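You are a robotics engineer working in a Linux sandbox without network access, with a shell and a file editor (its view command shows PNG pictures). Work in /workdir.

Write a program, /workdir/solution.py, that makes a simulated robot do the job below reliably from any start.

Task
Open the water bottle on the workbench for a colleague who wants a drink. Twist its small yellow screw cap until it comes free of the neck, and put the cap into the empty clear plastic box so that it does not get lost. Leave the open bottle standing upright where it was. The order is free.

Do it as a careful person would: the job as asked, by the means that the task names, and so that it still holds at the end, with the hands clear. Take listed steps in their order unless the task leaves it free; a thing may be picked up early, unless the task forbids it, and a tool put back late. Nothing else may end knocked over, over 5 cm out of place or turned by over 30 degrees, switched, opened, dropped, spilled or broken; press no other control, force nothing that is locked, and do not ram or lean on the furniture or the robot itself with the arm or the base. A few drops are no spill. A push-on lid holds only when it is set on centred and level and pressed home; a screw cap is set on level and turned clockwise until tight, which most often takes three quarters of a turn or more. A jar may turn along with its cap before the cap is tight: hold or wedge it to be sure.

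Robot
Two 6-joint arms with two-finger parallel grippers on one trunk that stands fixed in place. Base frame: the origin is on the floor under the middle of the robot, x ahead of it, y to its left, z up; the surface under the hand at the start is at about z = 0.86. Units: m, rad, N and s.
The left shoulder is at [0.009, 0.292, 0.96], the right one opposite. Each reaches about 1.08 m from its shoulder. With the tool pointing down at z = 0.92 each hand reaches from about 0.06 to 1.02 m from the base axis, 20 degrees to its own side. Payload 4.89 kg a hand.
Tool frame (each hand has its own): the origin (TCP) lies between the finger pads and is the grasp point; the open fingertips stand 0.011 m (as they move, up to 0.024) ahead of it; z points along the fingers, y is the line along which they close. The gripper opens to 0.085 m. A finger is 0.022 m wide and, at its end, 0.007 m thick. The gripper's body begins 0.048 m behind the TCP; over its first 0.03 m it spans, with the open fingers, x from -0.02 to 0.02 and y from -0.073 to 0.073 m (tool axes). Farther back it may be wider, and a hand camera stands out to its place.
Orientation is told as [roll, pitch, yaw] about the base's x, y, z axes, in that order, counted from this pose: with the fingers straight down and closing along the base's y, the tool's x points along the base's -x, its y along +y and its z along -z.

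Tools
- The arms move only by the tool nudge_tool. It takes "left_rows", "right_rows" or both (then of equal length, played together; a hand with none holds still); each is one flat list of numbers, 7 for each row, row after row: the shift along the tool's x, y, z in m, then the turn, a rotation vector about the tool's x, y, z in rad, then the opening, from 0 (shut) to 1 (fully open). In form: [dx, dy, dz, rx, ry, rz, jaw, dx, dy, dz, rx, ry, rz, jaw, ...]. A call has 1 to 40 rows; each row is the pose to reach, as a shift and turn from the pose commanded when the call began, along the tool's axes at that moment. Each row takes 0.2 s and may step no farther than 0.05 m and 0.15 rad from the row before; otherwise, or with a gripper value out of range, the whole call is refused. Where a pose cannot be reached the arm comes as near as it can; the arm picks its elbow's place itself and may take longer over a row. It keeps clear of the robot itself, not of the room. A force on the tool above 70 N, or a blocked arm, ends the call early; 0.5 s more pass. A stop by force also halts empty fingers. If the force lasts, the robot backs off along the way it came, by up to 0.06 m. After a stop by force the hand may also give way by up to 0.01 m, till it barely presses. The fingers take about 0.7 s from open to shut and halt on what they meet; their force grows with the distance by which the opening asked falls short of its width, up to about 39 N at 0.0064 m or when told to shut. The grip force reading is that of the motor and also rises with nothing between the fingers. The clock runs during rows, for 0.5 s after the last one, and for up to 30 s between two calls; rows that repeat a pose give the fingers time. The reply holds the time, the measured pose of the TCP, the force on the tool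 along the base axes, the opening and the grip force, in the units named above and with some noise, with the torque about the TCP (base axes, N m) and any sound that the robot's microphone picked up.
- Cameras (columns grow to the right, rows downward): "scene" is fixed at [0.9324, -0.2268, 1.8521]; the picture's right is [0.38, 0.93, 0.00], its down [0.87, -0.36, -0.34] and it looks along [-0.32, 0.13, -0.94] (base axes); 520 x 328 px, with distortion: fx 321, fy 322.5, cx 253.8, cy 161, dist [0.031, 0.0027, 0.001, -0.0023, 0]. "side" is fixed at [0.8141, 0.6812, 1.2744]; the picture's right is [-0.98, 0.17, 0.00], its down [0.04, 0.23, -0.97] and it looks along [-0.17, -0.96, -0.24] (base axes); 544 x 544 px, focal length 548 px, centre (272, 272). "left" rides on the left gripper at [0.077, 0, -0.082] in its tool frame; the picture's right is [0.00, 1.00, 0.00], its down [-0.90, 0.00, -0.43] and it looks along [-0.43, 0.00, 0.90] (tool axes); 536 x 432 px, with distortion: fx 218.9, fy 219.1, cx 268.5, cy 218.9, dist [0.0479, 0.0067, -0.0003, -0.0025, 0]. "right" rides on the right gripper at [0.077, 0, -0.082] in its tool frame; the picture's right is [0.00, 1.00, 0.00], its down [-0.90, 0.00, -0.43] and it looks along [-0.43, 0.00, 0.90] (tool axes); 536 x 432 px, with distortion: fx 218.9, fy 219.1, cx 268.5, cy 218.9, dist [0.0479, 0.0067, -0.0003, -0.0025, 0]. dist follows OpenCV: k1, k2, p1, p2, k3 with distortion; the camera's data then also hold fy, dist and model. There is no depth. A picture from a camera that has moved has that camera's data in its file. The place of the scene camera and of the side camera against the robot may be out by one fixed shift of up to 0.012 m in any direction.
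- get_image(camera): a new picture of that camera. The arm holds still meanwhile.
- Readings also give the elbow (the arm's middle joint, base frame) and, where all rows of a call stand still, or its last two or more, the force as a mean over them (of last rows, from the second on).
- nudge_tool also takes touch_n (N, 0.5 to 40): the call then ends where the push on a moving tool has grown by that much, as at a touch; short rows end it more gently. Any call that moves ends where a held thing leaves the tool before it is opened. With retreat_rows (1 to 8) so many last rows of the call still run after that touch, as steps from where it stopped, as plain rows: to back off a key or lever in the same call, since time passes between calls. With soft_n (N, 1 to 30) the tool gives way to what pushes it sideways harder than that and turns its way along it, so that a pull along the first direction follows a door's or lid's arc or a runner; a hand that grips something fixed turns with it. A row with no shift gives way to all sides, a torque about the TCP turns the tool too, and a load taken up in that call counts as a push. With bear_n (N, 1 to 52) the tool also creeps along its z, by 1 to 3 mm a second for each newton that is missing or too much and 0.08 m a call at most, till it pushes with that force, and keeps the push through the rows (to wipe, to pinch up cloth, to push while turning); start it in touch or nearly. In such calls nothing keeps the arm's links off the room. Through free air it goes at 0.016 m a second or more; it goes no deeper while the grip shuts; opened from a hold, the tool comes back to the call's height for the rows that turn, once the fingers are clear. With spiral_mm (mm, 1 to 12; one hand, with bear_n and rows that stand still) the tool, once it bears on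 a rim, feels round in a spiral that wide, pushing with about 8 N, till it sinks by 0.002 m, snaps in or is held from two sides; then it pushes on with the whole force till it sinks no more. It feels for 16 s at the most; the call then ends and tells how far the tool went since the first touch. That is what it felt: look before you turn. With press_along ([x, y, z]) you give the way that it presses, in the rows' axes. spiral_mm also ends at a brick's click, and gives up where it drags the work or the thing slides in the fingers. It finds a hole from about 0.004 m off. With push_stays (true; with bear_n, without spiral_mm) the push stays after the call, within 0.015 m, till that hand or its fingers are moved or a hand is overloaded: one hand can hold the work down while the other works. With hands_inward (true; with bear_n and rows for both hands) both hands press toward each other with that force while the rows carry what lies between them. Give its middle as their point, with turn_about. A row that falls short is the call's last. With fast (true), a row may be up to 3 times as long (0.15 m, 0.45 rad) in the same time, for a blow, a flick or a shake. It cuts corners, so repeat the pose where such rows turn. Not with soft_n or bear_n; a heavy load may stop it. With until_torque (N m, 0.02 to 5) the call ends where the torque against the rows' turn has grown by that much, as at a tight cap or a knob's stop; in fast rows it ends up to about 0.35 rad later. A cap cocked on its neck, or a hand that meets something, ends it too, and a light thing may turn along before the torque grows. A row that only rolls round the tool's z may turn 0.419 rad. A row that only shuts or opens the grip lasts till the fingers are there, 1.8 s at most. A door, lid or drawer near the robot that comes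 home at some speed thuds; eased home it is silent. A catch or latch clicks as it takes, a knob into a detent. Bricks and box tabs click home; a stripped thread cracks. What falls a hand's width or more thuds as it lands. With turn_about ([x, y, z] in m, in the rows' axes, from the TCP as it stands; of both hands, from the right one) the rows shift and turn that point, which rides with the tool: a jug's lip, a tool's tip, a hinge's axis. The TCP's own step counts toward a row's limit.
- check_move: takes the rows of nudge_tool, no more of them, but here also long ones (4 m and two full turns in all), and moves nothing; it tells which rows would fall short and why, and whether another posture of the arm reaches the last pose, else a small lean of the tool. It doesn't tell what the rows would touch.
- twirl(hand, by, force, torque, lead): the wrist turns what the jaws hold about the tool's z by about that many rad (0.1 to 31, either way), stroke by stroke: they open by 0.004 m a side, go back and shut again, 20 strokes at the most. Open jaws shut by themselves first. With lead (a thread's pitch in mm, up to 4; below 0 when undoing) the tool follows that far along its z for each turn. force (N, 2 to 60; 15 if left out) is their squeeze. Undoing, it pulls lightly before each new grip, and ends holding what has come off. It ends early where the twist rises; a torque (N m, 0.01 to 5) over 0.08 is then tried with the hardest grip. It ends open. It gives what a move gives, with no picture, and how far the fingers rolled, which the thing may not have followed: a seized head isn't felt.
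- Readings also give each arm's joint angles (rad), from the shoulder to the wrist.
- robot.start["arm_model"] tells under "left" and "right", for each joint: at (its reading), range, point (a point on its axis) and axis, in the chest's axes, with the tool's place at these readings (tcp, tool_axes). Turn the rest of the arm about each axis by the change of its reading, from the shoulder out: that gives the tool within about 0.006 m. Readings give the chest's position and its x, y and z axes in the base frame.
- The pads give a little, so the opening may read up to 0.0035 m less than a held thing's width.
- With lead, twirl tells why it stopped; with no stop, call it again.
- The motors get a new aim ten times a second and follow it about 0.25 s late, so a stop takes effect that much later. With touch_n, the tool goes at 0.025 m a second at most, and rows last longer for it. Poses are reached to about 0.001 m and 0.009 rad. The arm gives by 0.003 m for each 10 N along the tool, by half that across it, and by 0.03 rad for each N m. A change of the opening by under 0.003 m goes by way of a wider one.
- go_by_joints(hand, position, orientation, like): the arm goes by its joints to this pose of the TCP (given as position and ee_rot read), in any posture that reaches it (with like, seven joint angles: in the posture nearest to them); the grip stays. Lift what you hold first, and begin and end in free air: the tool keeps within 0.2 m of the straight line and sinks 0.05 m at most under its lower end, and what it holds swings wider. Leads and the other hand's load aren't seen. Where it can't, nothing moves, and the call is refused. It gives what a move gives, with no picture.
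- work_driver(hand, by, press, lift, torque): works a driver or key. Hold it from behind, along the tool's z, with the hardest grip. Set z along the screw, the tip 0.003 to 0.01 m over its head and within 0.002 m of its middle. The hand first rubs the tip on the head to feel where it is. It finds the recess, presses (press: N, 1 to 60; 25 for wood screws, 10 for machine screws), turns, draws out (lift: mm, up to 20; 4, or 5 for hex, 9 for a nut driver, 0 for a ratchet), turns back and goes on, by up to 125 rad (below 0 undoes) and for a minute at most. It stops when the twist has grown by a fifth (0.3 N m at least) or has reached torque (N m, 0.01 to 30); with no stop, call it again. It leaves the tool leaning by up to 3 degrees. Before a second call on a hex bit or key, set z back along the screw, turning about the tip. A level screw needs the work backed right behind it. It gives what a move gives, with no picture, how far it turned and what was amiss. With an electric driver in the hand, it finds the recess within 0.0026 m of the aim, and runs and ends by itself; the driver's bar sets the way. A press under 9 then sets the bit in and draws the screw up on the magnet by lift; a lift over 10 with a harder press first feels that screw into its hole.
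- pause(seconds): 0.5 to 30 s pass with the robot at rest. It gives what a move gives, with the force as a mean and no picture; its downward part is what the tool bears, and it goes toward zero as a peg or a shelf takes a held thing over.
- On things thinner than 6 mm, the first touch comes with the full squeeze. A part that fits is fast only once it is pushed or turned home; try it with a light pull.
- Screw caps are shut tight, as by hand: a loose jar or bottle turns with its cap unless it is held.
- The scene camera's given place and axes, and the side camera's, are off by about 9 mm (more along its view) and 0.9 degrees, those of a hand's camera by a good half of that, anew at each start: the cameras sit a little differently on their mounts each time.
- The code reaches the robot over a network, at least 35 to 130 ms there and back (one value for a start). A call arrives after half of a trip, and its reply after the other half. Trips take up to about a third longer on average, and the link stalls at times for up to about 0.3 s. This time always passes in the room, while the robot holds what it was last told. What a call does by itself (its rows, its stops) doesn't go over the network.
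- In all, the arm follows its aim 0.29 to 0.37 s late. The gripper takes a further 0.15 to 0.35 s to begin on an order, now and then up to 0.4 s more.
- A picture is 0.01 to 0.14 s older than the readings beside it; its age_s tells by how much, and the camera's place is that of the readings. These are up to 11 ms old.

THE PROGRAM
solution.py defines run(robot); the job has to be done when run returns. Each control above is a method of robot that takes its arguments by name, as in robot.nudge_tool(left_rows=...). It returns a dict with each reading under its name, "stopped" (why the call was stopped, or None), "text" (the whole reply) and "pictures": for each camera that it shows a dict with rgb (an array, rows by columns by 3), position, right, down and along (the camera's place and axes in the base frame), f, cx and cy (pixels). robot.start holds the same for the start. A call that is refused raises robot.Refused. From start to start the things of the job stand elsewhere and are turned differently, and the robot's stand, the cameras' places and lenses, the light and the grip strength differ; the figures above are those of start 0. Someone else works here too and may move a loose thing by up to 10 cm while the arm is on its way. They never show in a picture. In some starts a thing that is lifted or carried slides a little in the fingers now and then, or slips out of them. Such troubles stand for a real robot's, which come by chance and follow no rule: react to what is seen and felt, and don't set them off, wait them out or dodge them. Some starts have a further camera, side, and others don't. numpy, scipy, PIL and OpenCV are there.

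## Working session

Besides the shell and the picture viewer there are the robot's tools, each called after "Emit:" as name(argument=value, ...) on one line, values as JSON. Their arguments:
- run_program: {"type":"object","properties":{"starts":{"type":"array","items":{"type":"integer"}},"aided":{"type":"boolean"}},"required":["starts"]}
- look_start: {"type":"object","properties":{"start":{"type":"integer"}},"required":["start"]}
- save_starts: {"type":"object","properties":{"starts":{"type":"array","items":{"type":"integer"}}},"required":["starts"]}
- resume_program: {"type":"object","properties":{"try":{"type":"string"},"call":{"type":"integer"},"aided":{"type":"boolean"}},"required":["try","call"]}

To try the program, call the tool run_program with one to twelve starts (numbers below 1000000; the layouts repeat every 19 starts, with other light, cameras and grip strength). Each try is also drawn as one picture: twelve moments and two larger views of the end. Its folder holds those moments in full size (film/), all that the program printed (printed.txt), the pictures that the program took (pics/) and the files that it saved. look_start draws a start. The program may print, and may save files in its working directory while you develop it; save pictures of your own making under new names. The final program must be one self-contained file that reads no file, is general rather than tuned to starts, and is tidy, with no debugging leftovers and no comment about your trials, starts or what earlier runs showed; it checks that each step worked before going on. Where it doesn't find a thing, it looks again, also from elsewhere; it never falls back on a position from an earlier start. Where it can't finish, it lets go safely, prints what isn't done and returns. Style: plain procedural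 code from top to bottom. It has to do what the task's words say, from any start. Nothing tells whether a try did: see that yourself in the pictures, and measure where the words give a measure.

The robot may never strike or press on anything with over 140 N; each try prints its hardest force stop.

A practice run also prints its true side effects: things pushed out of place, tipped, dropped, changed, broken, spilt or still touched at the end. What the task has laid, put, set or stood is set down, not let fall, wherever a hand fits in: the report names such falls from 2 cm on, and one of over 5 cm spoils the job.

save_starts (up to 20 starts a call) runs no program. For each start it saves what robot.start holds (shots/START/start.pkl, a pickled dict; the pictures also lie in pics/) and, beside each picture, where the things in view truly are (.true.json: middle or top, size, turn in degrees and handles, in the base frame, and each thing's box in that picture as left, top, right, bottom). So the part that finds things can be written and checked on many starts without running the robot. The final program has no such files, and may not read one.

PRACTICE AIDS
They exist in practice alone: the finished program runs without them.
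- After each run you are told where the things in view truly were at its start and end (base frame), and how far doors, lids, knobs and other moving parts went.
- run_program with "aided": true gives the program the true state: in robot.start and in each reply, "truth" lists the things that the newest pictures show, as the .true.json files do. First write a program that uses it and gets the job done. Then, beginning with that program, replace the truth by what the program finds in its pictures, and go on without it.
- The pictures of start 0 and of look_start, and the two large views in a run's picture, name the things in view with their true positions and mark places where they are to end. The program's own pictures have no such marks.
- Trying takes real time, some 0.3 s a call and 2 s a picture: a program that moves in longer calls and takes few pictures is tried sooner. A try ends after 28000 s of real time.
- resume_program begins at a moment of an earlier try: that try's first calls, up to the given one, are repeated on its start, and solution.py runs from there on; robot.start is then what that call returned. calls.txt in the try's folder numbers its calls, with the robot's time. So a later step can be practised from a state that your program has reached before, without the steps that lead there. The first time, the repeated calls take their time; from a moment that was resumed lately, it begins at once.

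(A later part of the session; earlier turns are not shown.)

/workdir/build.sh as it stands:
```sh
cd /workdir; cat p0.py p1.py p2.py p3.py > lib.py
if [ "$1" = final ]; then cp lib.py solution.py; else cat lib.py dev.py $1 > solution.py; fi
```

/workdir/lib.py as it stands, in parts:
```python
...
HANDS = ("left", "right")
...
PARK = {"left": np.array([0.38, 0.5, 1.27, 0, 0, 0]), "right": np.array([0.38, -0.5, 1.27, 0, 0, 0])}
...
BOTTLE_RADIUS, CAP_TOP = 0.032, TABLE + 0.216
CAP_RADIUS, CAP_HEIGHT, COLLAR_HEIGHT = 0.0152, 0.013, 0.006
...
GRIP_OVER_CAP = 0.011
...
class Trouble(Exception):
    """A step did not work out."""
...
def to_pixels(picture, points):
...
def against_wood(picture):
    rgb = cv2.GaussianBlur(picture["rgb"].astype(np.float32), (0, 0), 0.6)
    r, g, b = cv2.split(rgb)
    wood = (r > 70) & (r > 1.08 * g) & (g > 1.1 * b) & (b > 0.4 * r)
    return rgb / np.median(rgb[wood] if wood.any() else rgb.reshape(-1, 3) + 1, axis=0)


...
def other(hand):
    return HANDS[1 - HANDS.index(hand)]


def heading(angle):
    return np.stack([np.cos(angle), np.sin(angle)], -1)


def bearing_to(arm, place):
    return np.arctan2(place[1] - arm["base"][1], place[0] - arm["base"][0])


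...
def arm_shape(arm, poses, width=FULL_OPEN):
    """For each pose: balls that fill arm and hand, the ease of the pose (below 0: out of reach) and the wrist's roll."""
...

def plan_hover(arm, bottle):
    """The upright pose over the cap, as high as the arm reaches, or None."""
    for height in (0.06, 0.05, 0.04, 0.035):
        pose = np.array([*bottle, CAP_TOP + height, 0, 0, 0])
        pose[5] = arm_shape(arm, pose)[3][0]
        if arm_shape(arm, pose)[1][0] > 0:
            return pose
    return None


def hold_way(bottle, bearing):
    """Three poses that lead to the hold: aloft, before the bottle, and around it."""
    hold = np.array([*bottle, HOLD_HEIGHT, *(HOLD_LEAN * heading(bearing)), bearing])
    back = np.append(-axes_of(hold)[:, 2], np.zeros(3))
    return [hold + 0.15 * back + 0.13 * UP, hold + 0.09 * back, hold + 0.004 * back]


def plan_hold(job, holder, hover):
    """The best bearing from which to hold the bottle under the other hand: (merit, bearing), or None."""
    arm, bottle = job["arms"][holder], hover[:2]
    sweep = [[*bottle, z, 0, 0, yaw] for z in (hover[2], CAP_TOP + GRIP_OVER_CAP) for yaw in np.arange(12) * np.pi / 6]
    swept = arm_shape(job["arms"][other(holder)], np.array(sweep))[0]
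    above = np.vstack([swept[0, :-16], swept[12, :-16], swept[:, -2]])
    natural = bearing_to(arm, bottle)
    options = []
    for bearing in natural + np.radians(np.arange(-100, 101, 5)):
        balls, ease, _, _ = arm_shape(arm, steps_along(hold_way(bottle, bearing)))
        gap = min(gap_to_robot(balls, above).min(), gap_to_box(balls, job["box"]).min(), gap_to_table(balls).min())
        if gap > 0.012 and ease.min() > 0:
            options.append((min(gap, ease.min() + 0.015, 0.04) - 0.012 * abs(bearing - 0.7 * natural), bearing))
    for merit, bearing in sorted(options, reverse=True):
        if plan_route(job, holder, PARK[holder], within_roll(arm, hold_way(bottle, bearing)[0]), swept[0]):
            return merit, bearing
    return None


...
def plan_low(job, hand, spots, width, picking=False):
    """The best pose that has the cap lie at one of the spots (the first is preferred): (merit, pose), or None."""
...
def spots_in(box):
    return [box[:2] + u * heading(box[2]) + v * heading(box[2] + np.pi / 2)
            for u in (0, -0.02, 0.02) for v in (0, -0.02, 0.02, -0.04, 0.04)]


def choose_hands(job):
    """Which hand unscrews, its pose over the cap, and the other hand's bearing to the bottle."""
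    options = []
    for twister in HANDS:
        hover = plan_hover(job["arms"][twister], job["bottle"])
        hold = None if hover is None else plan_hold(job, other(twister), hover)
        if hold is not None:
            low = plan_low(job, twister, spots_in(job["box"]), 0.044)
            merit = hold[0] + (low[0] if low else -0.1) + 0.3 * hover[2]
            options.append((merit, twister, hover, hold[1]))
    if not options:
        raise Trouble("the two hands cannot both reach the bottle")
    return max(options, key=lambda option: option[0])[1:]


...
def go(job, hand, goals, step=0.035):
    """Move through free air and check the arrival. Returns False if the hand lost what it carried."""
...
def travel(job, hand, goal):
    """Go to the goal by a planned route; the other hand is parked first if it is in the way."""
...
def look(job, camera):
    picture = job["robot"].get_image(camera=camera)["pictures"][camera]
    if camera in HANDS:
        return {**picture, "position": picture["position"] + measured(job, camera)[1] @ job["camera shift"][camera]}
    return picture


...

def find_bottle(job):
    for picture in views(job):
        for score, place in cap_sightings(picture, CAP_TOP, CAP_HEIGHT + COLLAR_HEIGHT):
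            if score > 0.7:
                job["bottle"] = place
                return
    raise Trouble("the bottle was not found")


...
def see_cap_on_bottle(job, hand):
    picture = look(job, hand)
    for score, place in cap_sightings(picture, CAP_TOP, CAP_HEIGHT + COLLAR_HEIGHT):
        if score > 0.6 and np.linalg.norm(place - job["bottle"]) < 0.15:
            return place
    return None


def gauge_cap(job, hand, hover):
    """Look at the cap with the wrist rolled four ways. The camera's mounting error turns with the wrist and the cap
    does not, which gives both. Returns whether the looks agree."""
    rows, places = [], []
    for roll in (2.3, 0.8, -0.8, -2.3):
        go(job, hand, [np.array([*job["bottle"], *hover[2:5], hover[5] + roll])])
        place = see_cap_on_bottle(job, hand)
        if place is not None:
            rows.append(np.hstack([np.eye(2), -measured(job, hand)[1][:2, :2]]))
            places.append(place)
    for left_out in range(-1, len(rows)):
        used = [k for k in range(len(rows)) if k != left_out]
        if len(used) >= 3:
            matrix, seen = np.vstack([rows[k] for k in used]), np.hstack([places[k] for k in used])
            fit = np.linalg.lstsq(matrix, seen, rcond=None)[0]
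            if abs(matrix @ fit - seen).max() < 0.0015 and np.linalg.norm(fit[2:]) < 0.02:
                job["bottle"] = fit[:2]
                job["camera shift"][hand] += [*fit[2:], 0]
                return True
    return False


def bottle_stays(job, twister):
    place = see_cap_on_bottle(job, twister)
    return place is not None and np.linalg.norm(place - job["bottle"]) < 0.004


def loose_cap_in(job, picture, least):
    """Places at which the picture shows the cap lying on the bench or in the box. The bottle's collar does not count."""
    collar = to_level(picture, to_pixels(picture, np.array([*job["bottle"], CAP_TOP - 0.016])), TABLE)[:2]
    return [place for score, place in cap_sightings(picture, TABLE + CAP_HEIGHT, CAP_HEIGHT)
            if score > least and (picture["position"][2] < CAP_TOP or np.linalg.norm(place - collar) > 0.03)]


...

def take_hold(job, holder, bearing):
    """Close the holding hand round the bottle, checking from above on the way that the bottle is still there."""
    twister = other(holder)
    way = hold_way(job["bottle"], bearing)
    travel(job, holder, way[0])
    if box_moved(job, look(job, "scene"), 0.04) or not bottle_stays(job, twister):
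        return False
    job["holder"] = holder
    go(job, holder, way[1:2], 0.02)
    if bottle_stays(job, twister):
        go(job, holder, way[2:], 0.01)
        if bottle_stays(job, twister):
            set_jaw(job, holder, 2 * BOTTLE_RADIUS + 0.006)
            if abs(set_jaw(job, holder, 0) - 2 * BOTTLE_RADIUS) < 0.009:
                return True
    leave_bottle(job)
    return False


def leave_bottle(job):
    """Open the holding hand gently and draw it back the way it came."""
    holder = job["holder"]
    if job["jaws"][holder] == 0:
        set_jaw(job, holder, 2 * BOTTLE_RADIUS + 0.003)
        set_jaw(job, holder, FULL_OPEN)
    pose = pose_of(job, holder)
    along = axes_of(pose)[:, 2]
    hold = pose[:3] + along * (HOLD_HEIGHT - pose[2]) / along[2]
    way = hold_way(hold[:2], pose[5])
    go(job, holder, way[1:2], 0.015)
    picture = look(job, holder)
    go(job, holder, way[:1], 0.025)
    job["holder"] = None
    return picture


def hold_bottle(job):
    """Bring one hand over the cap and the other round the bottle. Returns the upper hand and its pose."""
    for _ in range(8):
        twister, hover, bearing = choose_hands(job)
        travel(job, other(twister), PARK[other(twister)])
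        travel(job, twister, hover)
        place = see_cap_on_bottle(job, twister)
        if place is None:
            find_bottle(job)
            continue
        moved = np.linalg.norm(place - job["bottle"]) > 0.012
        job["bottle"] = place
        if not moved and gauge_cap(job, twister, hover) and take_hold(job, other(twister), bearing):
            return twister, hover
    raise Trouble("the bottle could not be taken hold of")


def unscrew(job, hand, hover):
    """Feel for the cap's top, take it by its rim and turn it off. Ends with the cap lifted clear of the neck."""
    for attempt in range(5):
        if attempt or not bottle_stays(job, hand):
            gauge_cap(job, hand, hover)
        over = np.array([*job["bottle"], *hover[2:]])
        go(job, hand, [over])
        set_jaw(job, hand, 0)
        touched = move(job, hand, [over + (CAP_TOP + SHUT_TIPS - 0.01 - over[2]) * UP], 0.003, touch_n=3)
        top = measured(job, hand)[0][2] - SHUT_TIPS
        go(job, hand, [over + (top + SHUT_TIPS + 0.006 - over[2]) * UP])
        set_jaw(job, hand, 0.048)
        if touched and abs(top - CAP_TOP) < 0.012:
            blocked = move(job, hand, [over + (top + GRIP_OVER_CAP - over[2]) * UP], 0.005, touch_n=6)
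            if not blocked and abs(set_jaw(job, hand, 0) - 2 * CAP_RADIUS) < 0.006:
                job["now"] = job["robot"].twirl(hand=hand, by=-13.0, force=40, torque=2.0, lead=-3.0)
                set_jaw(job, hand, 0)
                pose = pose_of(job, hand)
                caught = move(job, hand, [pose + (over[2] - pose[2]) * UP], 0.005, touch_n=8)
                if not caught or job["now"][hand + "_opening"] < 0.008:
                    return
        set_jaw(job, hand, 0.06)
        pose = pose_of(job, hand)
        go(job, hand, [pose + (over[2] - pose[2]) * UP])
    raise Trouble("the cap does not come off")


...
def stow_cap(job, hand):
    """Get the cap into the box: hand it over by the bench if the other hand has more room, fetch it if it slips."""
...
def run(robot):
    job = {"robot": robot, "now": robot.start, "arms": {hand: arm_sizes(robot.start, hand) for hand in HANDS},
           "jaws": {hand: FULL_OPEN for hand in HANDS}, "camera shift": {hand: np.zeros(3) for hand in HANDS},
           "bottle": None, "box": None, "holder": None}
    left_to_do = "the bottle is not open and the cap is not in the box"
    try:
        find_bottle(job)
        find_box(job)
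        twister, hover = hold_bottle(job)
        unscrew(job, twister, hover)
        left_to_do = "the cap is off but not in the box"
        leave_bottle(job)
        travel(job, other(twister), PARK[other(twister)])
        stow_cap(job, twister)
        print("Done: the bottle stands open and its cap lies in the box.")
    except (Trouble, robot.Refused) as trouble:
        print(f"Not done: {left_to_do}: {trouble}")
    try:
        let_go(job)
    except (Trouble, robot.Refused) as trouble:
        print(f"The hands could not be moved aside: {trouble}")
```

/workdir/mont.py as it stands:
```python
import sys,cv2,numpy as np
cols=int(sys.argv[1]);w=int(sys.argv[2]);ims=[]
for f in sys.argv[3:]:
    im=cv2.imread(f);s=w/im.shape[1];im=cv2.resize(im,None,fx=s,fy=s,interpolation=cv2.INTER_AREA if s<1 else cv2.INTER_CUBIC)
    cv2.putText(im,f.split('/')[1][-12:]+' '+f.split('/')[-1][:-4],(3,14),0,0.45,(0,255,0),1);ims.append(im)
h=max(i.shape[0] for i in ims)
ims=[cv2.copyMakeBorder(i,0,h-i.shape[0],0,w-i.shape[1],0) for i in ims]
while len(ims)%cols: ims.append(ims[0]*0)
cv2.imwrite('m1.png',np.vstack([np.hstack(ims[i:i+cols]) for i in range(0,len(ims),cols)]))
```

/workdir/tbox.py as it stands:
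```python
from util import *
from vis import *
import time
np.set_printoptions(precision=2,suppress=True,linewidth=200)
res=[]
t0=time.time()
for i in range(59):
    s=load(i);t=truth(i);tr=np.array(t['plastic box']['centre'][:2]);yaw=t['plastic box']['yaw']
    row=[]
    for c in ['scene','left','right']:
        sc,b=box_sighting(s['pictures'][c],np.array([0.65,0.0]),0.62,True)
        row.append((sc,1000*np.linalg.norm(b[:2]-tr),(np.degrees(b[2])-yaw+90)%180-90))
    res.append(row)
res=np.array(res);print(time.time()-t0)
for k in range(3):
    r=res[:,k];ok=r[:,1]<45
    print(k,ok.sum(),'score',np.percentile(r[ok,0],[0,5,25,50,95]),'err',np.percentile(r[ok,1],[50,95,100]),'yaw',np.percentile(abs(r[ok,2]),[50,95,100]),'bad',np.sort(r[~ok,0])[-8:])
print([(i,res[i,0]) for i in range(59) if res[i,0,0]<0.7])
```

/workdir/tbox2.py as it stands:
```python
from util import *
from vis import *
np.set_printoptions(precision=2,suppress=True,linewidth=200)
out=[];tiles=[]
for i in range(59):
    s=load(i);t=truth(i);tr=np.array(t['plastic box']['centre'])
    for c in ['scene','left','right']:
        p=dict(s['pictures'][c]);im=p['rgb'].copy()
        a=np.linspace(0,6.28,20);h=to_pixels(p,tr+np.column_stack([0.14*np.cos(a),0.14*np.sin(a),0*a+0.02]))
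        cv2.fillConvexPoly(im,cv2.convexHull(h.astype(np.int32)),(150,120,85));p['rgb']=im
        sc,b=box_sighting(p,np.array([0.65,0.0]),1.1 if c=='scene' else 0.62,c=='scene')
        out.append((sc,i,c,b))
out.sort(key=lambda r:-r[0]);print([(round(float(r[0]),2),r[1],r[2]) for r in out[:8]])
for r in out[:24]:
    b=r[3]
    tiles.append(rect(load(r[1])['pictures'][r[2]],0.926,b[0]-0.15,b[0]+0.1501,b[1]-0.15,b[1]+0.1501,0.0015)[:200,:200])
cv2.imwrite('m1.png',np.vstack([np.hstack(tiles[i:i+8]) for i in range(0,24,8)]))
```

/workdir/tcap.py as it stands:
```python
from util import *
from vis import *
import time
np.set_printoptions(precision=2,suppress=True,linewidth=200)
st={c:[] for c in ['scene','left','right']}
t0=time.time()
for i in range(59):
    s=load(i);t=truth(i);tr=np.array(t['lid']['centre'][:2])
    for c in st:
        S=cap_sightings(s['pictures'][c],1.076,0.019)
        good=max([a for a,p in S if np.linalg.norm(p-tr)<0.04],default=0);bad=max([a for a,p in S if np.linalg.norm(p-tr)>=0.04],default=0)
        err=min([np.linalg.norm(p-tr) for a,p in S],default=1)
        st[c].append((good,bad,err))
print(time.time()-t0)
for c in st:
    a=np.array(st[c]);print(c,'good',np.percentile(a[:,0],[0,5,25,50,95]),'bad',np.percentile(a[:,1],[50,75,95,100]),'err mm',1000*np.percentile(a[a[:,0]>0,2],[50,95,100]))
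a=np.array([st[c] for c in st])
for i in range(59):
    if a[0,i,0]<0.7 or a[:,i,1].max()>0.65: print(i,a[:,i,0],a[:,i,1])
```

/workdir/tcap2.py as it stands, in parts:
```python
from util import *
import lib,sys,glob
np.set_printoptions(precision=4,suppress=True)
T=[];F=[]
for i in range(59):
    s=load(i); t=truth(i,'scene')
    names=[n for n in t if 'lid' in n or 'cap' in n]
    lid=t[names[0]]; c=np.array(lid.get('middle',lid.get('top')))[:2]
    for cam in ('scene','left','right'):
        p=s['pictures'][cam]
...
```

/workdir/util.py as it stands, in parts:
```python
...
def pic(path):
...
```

```bash
cd /workdir && sed -i "s/lid.get('middle',lid.get('top'))/lid['centre']/" tcap2.py && time python3 tcap2.py; sed -i 's/from vis import/from lib import/' tcap.py tbox.py tbox2.py
```

```text
[(0.34, 10, 'right'), (0.39, 19, 'left'), (0.39, 29, 'right'), (0.47, 44, 'left'), (0.49, 41, 'right'), (0.5, 21, 'right'), (0.52, 56, 'scene'), (0.53, 50, 'right'), (0.55, 1, 'right'), (0.56, 55, 'right'), (0.58, 0, 'right'), (0.58, 34, 'right'), (0.59, 10, 'left'), (0.59, 57, 'right'), (0.62, 14, 'left'), (0.63, 51, 'right'), (0.64, 38, 'right'), (0.66, 42, 'left'), (0.68, 43, 'right'), (0.74, 11, 'left'), (0.75, 24, 'right'), (0.79, 25, 'left'), (0.8, 52, 'right'), (0.82, 1, 'left'), (0.82, 22, 'scene')]
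[(0.7, 24, 'scene', array([ 1.1101, -0.2704])), (0.58, 27, 'left', array([ 0.7385, -0.1438])), (0.57, 50, 'left', array([ 0.8264, -0.0596])), (0.56, 19, 'right', array([ 0.7941, -0.2674])), (0.56, 37, 'right', array([ 0.6586, -0.1608])), (0.55, 3, 'scene', array([0.3564, 0.0155])), (0.55, 9, 'right', array([ 0.7075, -0.181 ])), (0.54, 5, 'left', array([ 0.8328, -0.1141]))]
runs/006_start0/pics/000_right.png [(np.float64(0.5823318719917957), array([ 0.8362, -0.1841])), (np.float64(0.5042627584504813), array([ 0.8134, -0.2825]))]
runs/006_start0/pics/006_right.png [(np.float64(0.9634348769524617), array([ 0.8393, -0.1833])), (np.float64(0.42180919075216133), array([ 0.9115, -0.23  ]))]
runs/006_start0/pics/009_right.png [(np.float64(0.9519557244316571), array([ 0.8393, -0.1832])), (np.float64(0.418017590598291), array([ 0.9113, -0.23  ]))]
runs/006_start0/pics/014_right.png [(np.float64(0.9505359193303639), array([ 0.839 , -0.1833])), (np.float64(0.4188949543878207), array([ 0.8456, -0.2298]))]
real	0m7.992s
user	0m7.465s
sys	0m0.877s
```

```bash
cd /workdir && python3 mont.py 3 536 runs/006_start6/pics/{048_left,054_scene,056_right,064_right}.png runs/006_start3/pics/{047_right,053_scene}.png
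```

```text
(no output)
```

View /workdir/m1.png

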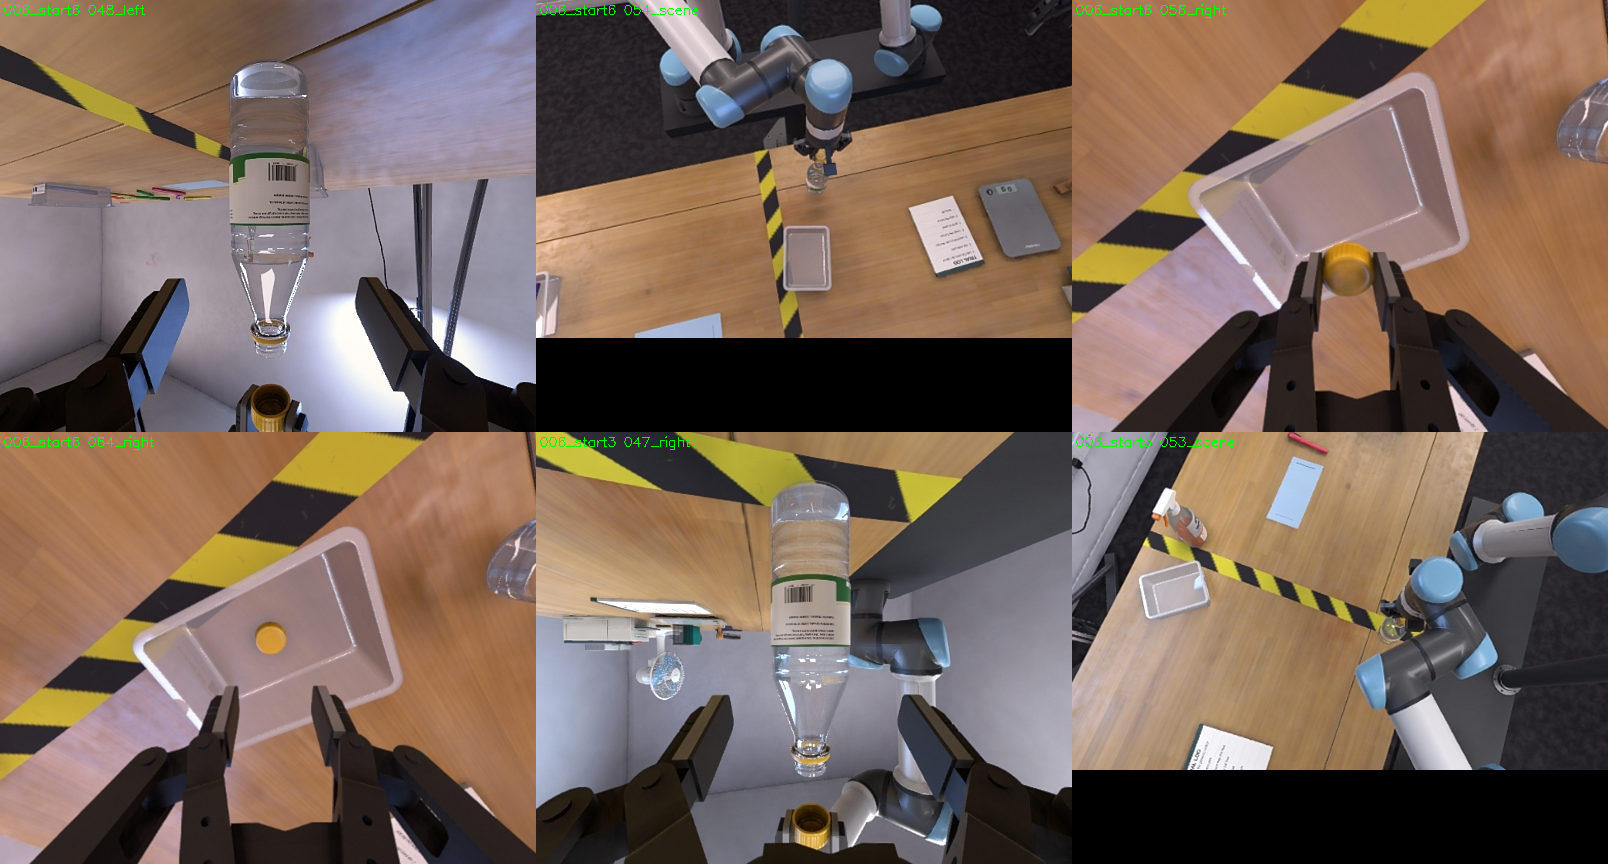

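```bash
cd /workdir && python3 - <<'E'
from util import *
import lib
for f,b in (('runs/006_start6/pics/048_left.png',[0.5151,-0.0653]),('runs/006_start3/pics/047_right.png',[.297,.002])):
    p=pic(f); t=lib.against_wood(p)
    u,v=lib.to_pixels(p,np.array([*b,lib.CAP_TOP-0.016])); print(u,v)
    u=int(u);v=int(v)
    for y in range(v-14,v+14,2): print(y,p['rgb'][y,u],t[y,u].round(2))
E
cat runs/006_start3/log.txt | grep -v "cap_sight\|look" | cut -c1-170
```

```text
269.4373 319.9628
305 [251 240 245] [1.58 1.97 2.69]
307 [242 231 239] [1.52 1.89 2.6 ]
309 [226 216 225] [1.44 1.79 2.49]
311 [205 197 206] [1.35 1.68 2.34]
313 [181 174 186] [1.24 1.55 2.19]
315 [160 153 165] [1.14 1.42 2.03]
317 [153 145 155] [1.1  1.36 1.93]
319 [245 234 238] [1.48 1.83 2.48]
321 [233 215 207] [1.58 1.9  2.43]
323 [101  79  61] [0.87 0.95 1.08]
325 [97 87 89] [0.69 0.81 1.09]
327 [142 137 150] [0.95 1.19 1.73]
329 [160 154 167] [1.02 1.28 1.85]
331 [146 141 155] [0.94 1.18 1.74]
267.4838 317.9082
303 [138 138 153] [0.83 1.05 1.62]
305 [125 125 138] [0.77 0.96 1.49]
307 [151 149 159] [0.9  1.12 1.68]
309 [162 157 160] [0.98 1.19 1.69]
311 [173 147 114] [1.03 1.11 1.24]
313 [183 154 114] [1.1  1.18 1.27]
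315 [151 141 138] [0.91 1.07 1.46]
317 [114 113 125] [0.71 0.88 1.35]
319 [213 211 219] [1.08 1.34 1.97]
321 [240 235 236] [1.17 1.44 2.04]
323 [50 46 49] [0.49 0.58 0.85]
325 [182 172 164] [1.07 1.26 1.65]
327 [196 160  92] [1.19 1.24 1.03]
329 [204 160  68] [1.23 1.22 0.77]
> find_bottle []
t=0.0 find_bottle   -> None 
> find_box []
t=0.0 box_sighting   -> [0.9300, [0.9257 0.0875 2.234 ]] 
t=0.0 find_box   -> None 
t=0.0 choose_hands   -> [left, [ 0.3006 -0.0033  1.136   0.      0.     -0.7751], 1.7453] 
t=8.3 move [right]  -> None  pos [0.3798, -0.501, 1.27] F [0.3, 0.4, 0.3] open 0.0855
t=11.2 move [left]  -> None  pos [0.3011, -0.0033, 1.1365] F [0.7, 0.2, 0.3] open 0.0852
t=16.3 move [left]  -> None  pos [0.2963, 0.0038, 1.1357] F [-0.2, -0.5, 0.7] open 0.0852
t=20.0 move [left]  -> None  pos [0.2971, 0.0039, 1.1358] F [0.3, -0.9, 0.3] open 0.0852
t=23.9 move [left]  -> None  pos [0.2966, 0.0038, 1.1359] F [-0.4, -0.1, -0.7] open 0.0852
t=27.7 move [left]  -> None  pos [0.2962, 0.004, 1.1358] F [0.0, 0.6, 0.3] open 0.0852
t=27.7 gauge_cap   -> True  bottle [0.2967 0.0029] shift [-0.001  -0.0008  0.    ]
> take_hold [right, 1.7453]
t=33.6 move [right]  -> None  pos [0.3203, -0.1305, 1.1629] F [0.0, -0.2, -0.1] open 0.0855
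t=33.6 box_sighting   -> [0.9305, [0.9257 0.0875 2.234 ]] 
t=33.6 box_moved   -> False 
t=36.7 move [right]  -> None  pos [0.3114, -0.0769, 1.0079] F [0.2, -0.4, 0.1] open 0.0855
t=39.6 move [right]  -> None  pos [0.298, -0.0016, 0.9719] F [0.3, 0.3, -0.7] open 0.0855
t=41.1 set_jaw [right, 0.0700]  -> 0.0705  pos [0.298, -0.0017, 0.9718] F [0.5, -0.4, 0.7] open 0.0705
t=43.0 set_jaw [right, 0]  -> 0.0587  pos [0.2979, -0.0019, 0.9722] F [-0.5, -2.2, 3.0] open 0.0587
t=43.0 take_hold   -> True 
> unscrew [left, [ 0.3006 -0.0033  1.136   0.      0.     -0.7751]]
t=48.2 move [left]  -> None  pos [0.2967, 0.003, 1.1365] F [0.2, 0.1, 0.3] open 0.0852
t=50.1 set_jaw [left, 0]  -> 0.0000  pos [0.2974, 0.0033, 1.1366] F [-0.2, 0.2, 0.1] open 0.0
t=53.6 move [left] {'touch_n': 3} -> stopped in row 14 (left hand): the force on the tool changed by as much as was asked; the commanded pose now l  pos [0.2967, 0.0028, 
t=54.7 move [left]  -> None  pos [0.2969, 0.0027, 1.1059] F [-0.1, -0.5, -0.1] open 0.0
t=56.4 set_jaw [left, 0.0480]  -> 0.0478  pos [0.2969, 0.0026, 1.1059] F [0.3, 0.8, -0.5] open 0.0478
t=58.2 move [left] {'touch_n': 6} -> None  pos [0.297, 0.0026, 1.0873] F [-0.9, 0.7, 0.5] open 0.0478
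t=60.1 set_jaw [left, 0]  -> 0.0314  pos [0.297, 0.0027, 1.0874] F [0.2, 0.6, -0.2] open 0.0314
   ! twirl ['fingers rolled: -5.76', 'strokes: 3', 'stopped: it has come off its thread and is still held'] [[0.0, 0.5, -1.3], 0.0314, [-0.3, -1.1, 0.4], 0.0587]
t=84.4 set_jaw [left, 0]  -> 0.0314  pos [0.2967, 0.0024, 1.0952] F [0.0, 0.0, -0.4] open 0.0314
t=87.1 move [left] {'touch_n': 8} -> None  pos [0.2965, 0.0026, 1.1362] F [0.2, -0.4, 0.4] open 0.0314
t=87.1 unscrew   -> None 
> leave_bottle []
t=88.8 set_jaw [right, 0.0670]  -> 0.0670  pos [0.2975, -0.0018, 0.9722] F [-0.3, 0.5, 0.1] open 0.067
t=90.1 set_jaw [right, 0.0850]  -> 0.0851  pos [0.2975, -0.0018, 0.9722] F [0.6, 0.2, -0.7] open 0.0851
t=92.3 move [right]  -> None  pos [0.3104, -0.0772, 1.0084] F [-0.1, 0.1, -0.1] open 0.0851
t=94.7 move [right]  -> None  pos [0.3196, -0.1306, 1.1637] F [0.0, -0.1, 0.2] open 0.0851
t=94.7 leave_bottle   -> pic 
t=100.5 move [right]  -> None  pos [0.3824, -0.4996, 1.2702] F [-0.7, 0.7, -0.3] open 0.0851
t=101.6 move [right]  -> None  pos [0.3802, -0.5004, 1.2693] F [-0.2, -0.3, -0.3] open 0.0851
t=101.6 box_sighting   -> [0.9305, [0.9257 0.0875 2.234 ]] 
t=101.6 box_moved   -> False 
> put_in_box [left]
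t=108.2 move [left]  -> None  pos [0.9159, 0.0968, 0.9882] F [0.0, 0.8, -0.3] open 0.0314
t=108.2 box_sighting   -> [0.7982, [0.9112 0.0974 2.1817]] 
t=108.2 box_moved   -> True 
t=110.1 move [left]  -> None  pos [0.8945, 0.1152, 0.9872] F [-0.2, -0.2, -0.1] open 0.0314
t=110.1 box_sighting   -> [0.8353, [0.91   0.0991 2.2078]] 
t=110.1 box_moved   -> False 
t=115.3 move [left] {'touch_n': 4} -> stopped in row 22 (left hand): the force on the tool changed by as much as was asked; the commanded pose now l  pos [0.8987, 0.115, 
t=116.6 set_jaw [left, 0.0440]  -> 0.0438  pos [0.8987, 0.115, 0.8895] F [-1.0, 0.6, -0.1] open 0.0438
t=119.0 move [left]  -> None  pos [0.8938, 0.1156, 0.9872] F [0.0, 0.3, 0.2] open 0.0438
t=119.0 set_down   -> True 
t=119.0 put_in_box   -> True 
> find_loose_cap [left, []]
t=119.0 box_sighting   -> [0.8625, [0.9117 0.1003 2.2078]] 
t=119.0 box_moved   -> False 
t=119.0 find_loose_cap   -> [0.902  0.1132] 
> let_go []
t=120.5 set_jaw [left, 0.0580]  -> 0.0581  pos [0.8937, 0.1156, 0.9872] F [-0.3, -0.1, -0.2] open 0.0581
t=121.8 set_jaw [right, 0.0580]  -> 0.0586  pos [0.3799, -0.5003, 1.2694] F [0.1, 0.1, -0.2] open 0.0586
t=127.0 move [left]  -> None  pos [0.3786, 0.4966, 1.2709] F [1.3, 0.1, -0.1] open 0.0581
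t=128.1 move [left]  -> None  pos [0.3798, 0.5006, 1.2709] F [-0.3, 0.0, 1.3] open 0.0581
t=128.1 let_go   -> None 
```

```bash
cd /workdir && python3 - <<'E'
s=open('p2.py').read()
old=s[s.index("def plan_hover"):s.index("def hold_way")]
new='''def plan_hover(arm, bottle):
    """The upright pose over the cap, as high as the arm reaches; short of the cap if it does not reach that far."""
    inward = -heading(bearing_to(arm, bottle))
    for height, short in [(h, 0) for h in (0.06, 0.05, 0.04)] + [(0.035, s) for s in np.arange(0, 0.3, 0.005)]:
        pose = np.array([*(bottle + short * inward), CAP_TOP + height, 0, 0, 0])
        pose[5] = arm_shape(arm, pose)[3][0]
        if arm_shape(arm, pose)[1][0] > 0:
            break
    return pose


'''
s=s.replace(old,new)
old=s[s.index("def plan_hold"):s.index("    swept = arm_shape")]
new='''def plan_hold(job, holder):
    """The best bearing from which to hold the bottle under the other hand: (merit, bearing), or None."""
    arm, bottle = job["arms"][holder], job["bottle"]
    hover = plan_hover(job["arms"][other(holder)], bottle)
    sweep = [[*hover[:2], z, 0, 0, yaw] for z in (hover[2], CAP_TOP + GRIP_OVER_CAP) for yaw in np.arange(12) * np.pi / 6]
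'''
s=s.replace(old,new)
old=s[s.index("def choose_hands"):]
new='''def choose_twister(job):
    """The hand that is to unscrew the cap: it should reach cap and box, and leave the other room to hold the bottle."""
    options = []
    for hand in HANDS:
        hover, hold = plan_hover(job["arms"][hand], job["bottle"]), plan_hold(job, other(hand))
        short = np.linalg.norm(hover[:2] - job["bottle"])
        if hold and short < 0.2:
            low = plan_low(job, hand, spots_in(job["box"]), 0.044)
            options.append((hold[0] + (low[0] if low else -0.1) + 0.3 * hover[2] - 10 * short, hand))
    if not options:
        raise Trouble("the two hands cannot both reach the bottle")
    return max(options)[1]
'''
s=s.replace(old,new)
open('p2.py','w').write(s)

s=open('p3.py').read()
s=s.replace('''            if score > 0.7:
                job["bottle"] = place''','''            if score > 0.7 and np.linalg.norm(place) < 1.05 and all(np.linalg.norm(place - p) > 0.02 for p in refuted):
                job["bottle"] = place''').replace("def find_bottle(job):","def find_bottle(job, refuted=()):")
s=s.replace('''def gauge_cap(job, hand, hover):''','''def gauge_cap(job, hand):''')
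s=s.replace('''    rows, places = [], []
    for roll in (2.3, 0.8, -0.8, -2.3):
        go(job, hand, [np.array([*job["bottle"], *hover[2:5], hover[5] + roll])])''','''    hover = plan_hover(job["arms"][hand], job["bottle"])
    rows, places = [], []
    for roll in (2.3, 0.8, -0.8, -2.3):
        go(job, hand, [hover + [0, 0, 0, 0, 0, roll]])''')
s=s.replace('''def loose_cap_in(''','''def collar_seen(job, picture):
    """Whether a picture from the side shows the yellow collar where the neck of the upright bottle has to be."""
    collar = np.array([*job["bottle"], CAP_TOP - CAP_HEIGHT - COLLAR_HEIGHT / 2])
    column, row = to_pixels(picture, collar)
    reach = 0.025 * picture["f"] / np.linalg.norm(collar - picture["position"])
    r, g, b = cv2.split(against_wood(picture))
    rows, columns = np.nonzero((g - b > 0.1 * g) & (r > 0.85 * g) & (r < 1.25 * g))
    return np.count_nonzero(np.hypot(columns - column, rows - row) < reach) > 15


def loose_cap_in(''')
s=s.replace('''def take_hold(job, holder, bearing):''','''def take_hold(job, holder):''')
s=s.replace('''    twister = other(holder)
    way = hold_way(job["bottle"], bearing)
''','''    twister, hold = other(holder), plan_hold(job, holder)
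    if hold is None:
        return False
    way = hold_way(job["bottle"], hold[1])
''')
s=s.replace('''    """Open the holding hand gently and draw it back the way it came."""''','''    """Open the holding hand gently and draw it back the way it came. Returns whether the bottle is seen to stand."""''')
s=s.replace('''    picture = look(job, holder)
    go(job, holder, way[:1], 0.025)
    job["holder"] = None
    return picture''','''    stands = collar_seen(job, look(job, holder))
    go(job, holder, way[:1], 0.025)
    job["holder"] = None
    return stands''')
old=s[s.index("def hold_bottle"):s.index("        go(job, hand, [over])")]
new='''def hold_bottle(job):
    """Bring one hand over the cap and the other round the bottle. Returns the upper hand."""
    refuted = []
    for _ in range(8):
        twister = choose_twister(job)
        travel(job, other(twister), PARK[other(twister)])
        travel(job, twister, plan_hover(job["arms"][twister], job["bottle"]))
        place = see_cap_on_bottle(job, twister)
        if place is None:
            refuted.append(job["bottle"])
            find_bottle(job, refuted[1:])
            continue
        moved = np.linalg.norm(place - job["bottle"]) > 0.025
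        job["bottle"] = place
        if not moved and gauge_cap(job, twister) and take_hold(job, other(twister)):
            return twister
    raise Trouble("the bottle could not be taken hold of")


def unscrew(job, hand):
    """Feel for the cap's top, take it by its rim and turn it off. Ends with the cap lifted clear of the neck."""
    for attempt in range(5):
        if attempt or not bottle_stays(job, hand):
            gauge_cap(job, hand)
        over = plan_hover(job["arms"][hand], job["bottle"])
        if not np.allclose(over[:2], job["bottle"]):
            raise Trouble("the cap is out of reach")
'''
s=s.replace(old,new)
s=s.replace('''        twister, hover = hold_bottle(job)
        unscrew(job, twister, hover)''','''        twister = hold_bottle(job)
        unscrew(job, twister)''')
s=s.replace('''        leave_bottle(job)
        travel(job, other(twister), PARK[other(twister)])
        stow_cap(job, twister)
        print("Done: the bottle stands open and its cap lies in the box.")''','''        stands = leave_bottle(job)
        travel(job, other(twister), PARK[other(twister)])
        stow_cap(job, twister)
        if stands:
            print("Done: the bottle stands open and its cap lies in the box.")
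        else:
            print("Not done: the cap lies in the box, but the bottle was not seen standing in its place.")''')
open('p3.py','w').write(s)
s=open('dev.py').read().replace("choose_hands","choose_twister plan_hold collar_seen")
open('dev.py','w').write(s)
E
sh build.sh; python3 - <<'E'
import sys; sys.path.insert(0,'/workdir')
from util import *
import lib
for f,b in (('runs/006_start6/pics/048_left.png',[0.5151,-0.0653]),('runs/006_start3/pics/047_right.png',[.297,.002])):
    print(lib.collar_seen({'bottle':np.array(b)},pic(f)), lib.collar_seen({'bottle':np.array(b)+0.04},pic(f)))
E
```

```text
True False
True False
```

Emit:
run_program(starts=[0,17,18,1,2,4])

```text
start 0: the program ran to its end; ended at 165 s after 70 calls; force stops 0; side effects: none; picture: runs/007_start0/film.png
truly, at the start (base frame, m): water bottle middle [0.841, -0.179, 0.966], turned -14.0 degrees; lid middle [0.841, -0.179, 1.07], turned -14.0 degrees; plastic box middle [0.913, -0.017, 0.893], turned -30.0 degrees
truly, at the end (base frame, m): water bottle middle [0.841, -0.179, 0.966], turned -14.0 degrees; lid middle [0.915, -0.017, 0.87], turned 162.0 degrees; plastic box middle [0.913, -0.017, 0.893], turned -30.0 degrees
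truly, parts that move: spray trigger turns from 0 (shut) to 17 (open) degrees: -0 at the start, -0 to -0 on the way, -0 at the end; kitchen scale tare button slides from 0 (shut) to 2 (open) mm: -0 at the start, -0 to -0 on the way, -0 at the end
Done: the bottle stands open and its cap lies in the box.

start 17: the program ran to its end; ended at 1113 s after 610 calls; force stops 0; side effects: none; picture: runs/007_start17/film.png
truly, at the start (base frame, m): water bottle middle [0.736, -0.122, 0.966], turned -114.0 degrees; lid middle [0.736, -0.122, 1.07], turned -114.0 degrees; plastic box middle [0.969, -0.004, 0.893], turned -91.0 degrees
truly, at the end (base frame, m): water bottle middle [0.736, -0.123, 0.966], turned -114.0 degrees; lid middle [0.783, 0.001, 0.866], turned 71.0 degrees; plastic box middle [0.969, -0.004, 0.893], turned -91.0 degrees
truly, parts that move: spray trigger turns from 0 (shut) to 17 (open) degrees: -0 at the start, -0 to -0 on the way, -0 at the end; kitchen scale tare button slides from 0 (shut) to 2 (open) mm: -0 at the start, -0 to -0 on the way, -0 at the end
Not done: the cap is off but not in the box: the cap could not be put into the box

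start 18: the program ran to its end; ended at 129 s after 55 calls; force stops 0; side effects: none; picture: runs/007_start18/film.png
truly, at the start (base frame, m): water bottle middle [0.508, 0.195, 0.966], turned -4.0 degrees; lid middle [0.508, 0.195, 1.07], turned -4.0 degrees; plastic box middle [0.987, 0.091, 0.893], turned -176.0 degrees
truly, at the end (base frame, m): water bottle middle [0.508, 0.197, 0.966], turned -3.0 degrees; lid middle [0.993, 0.069, 0.87], turned -179.0 degrees; plastic box middle [0.987, 0.091, 0.893], turned -176.0 degrees
truly, parts that move: kitchen scale tare button slides from 0 (shut) to 2 (open) mm: -0 at the start, -0 to -0 on the way, -0 at the end; spray trigger turns from 0 (shut) to 17 (open) degrees: -0 at the start, -0 to -0 on the way, -0 at the end
Done: the bottle stands open and its cap lies in the box.

start 1: the program ran to its end; ended at 129 s after 55 calls; force stops 0; side effects: none; picture: runs/007_start1/film.png
truly, at the start (base frame, m): water bottle middle [0.687, -0.011, 0.966], turned 158.0 degrees; lid middle [0.687, -0.011, 1.07], turned 158.0 degrees; plastic box middle [0.922, 0.058, 0.893], turned 87.0 degrees
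truly, at the end (base frame, m): water bottle middle [0.687, -0.011, 0.966], turned 159.0 degrees; lid middle [0.92, 0.06, 0.87], turned 53.0 degrees; plastic box middle [0.922, 0.058, 0.893], turned 87.0 degrees
truly, parts that move: spray trigger turns from 0 (shut) to 17 (open) degrees: -0 at the start, -0 to -0 on the way, -0 at the end
Done: the bottle stands open and its cap lies in the box.

start 2: the program ran to its end; ended at 119 s after 56 calls; force stops 0; side effects: none; picture: runs/007_start2/film.png
truly, at the start (base frame, m): water bottle middle [0.545, -0.199, 0.966], turned -113.0 degrees; lid middle [0.545, -0.199, 1.07], turned -113.0 degrees; plastic box middle [0.534, 0.053, 0.893], turned 6.0 degrees
truly, at the end (base frame, m): water bottle middle [0.545, -0.199, 0.966], turned -113.0 degrees; lid middle [0.534, 0.054, 0.87], turned 86.0 degrees; plastic box middle [0.535, 0.053, 0.893], turned 6.0 degrees
truly, parts that move: kitchen scale tare button slides from 0 (shut) to 2 (open) mm: -0 at the start, -0 to -0 on the way, -0 at the end
Done: the bottle stands open and its cap lies in the box.

start 4: the program ran to its end; ended at 122 s after 53 calls; force stops 0; side effects: none; picture: runs/007_start4/film.png
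truly, at the start (base frame, m): water bottle middle [0.515, -0.083, 0.966], turned 60.0 degrees; lid middle [0.515, -0.083, 1.07], turned 60.0 degrees; plastic box middle [0.866, -0.088, 0.893], turned -111.0 degrees
truly, at the end (base frame, m): water bottle middle [0.515, -0.083, 0.966], turned 60.0 degrees; lid middle [0.863, -0.089, 0.87], turned -104.0 degrees; plastic box middle [0.866, -0.088, 0.893], turned -111.0 degrees
truly, parts that move: spray trigger turns from 0 (shut) to 17 (open) degrees: -0 at the start, -0 to -0 on the way, -0 at the end
Done: the bottle stands open and its cap lies in the box.
```

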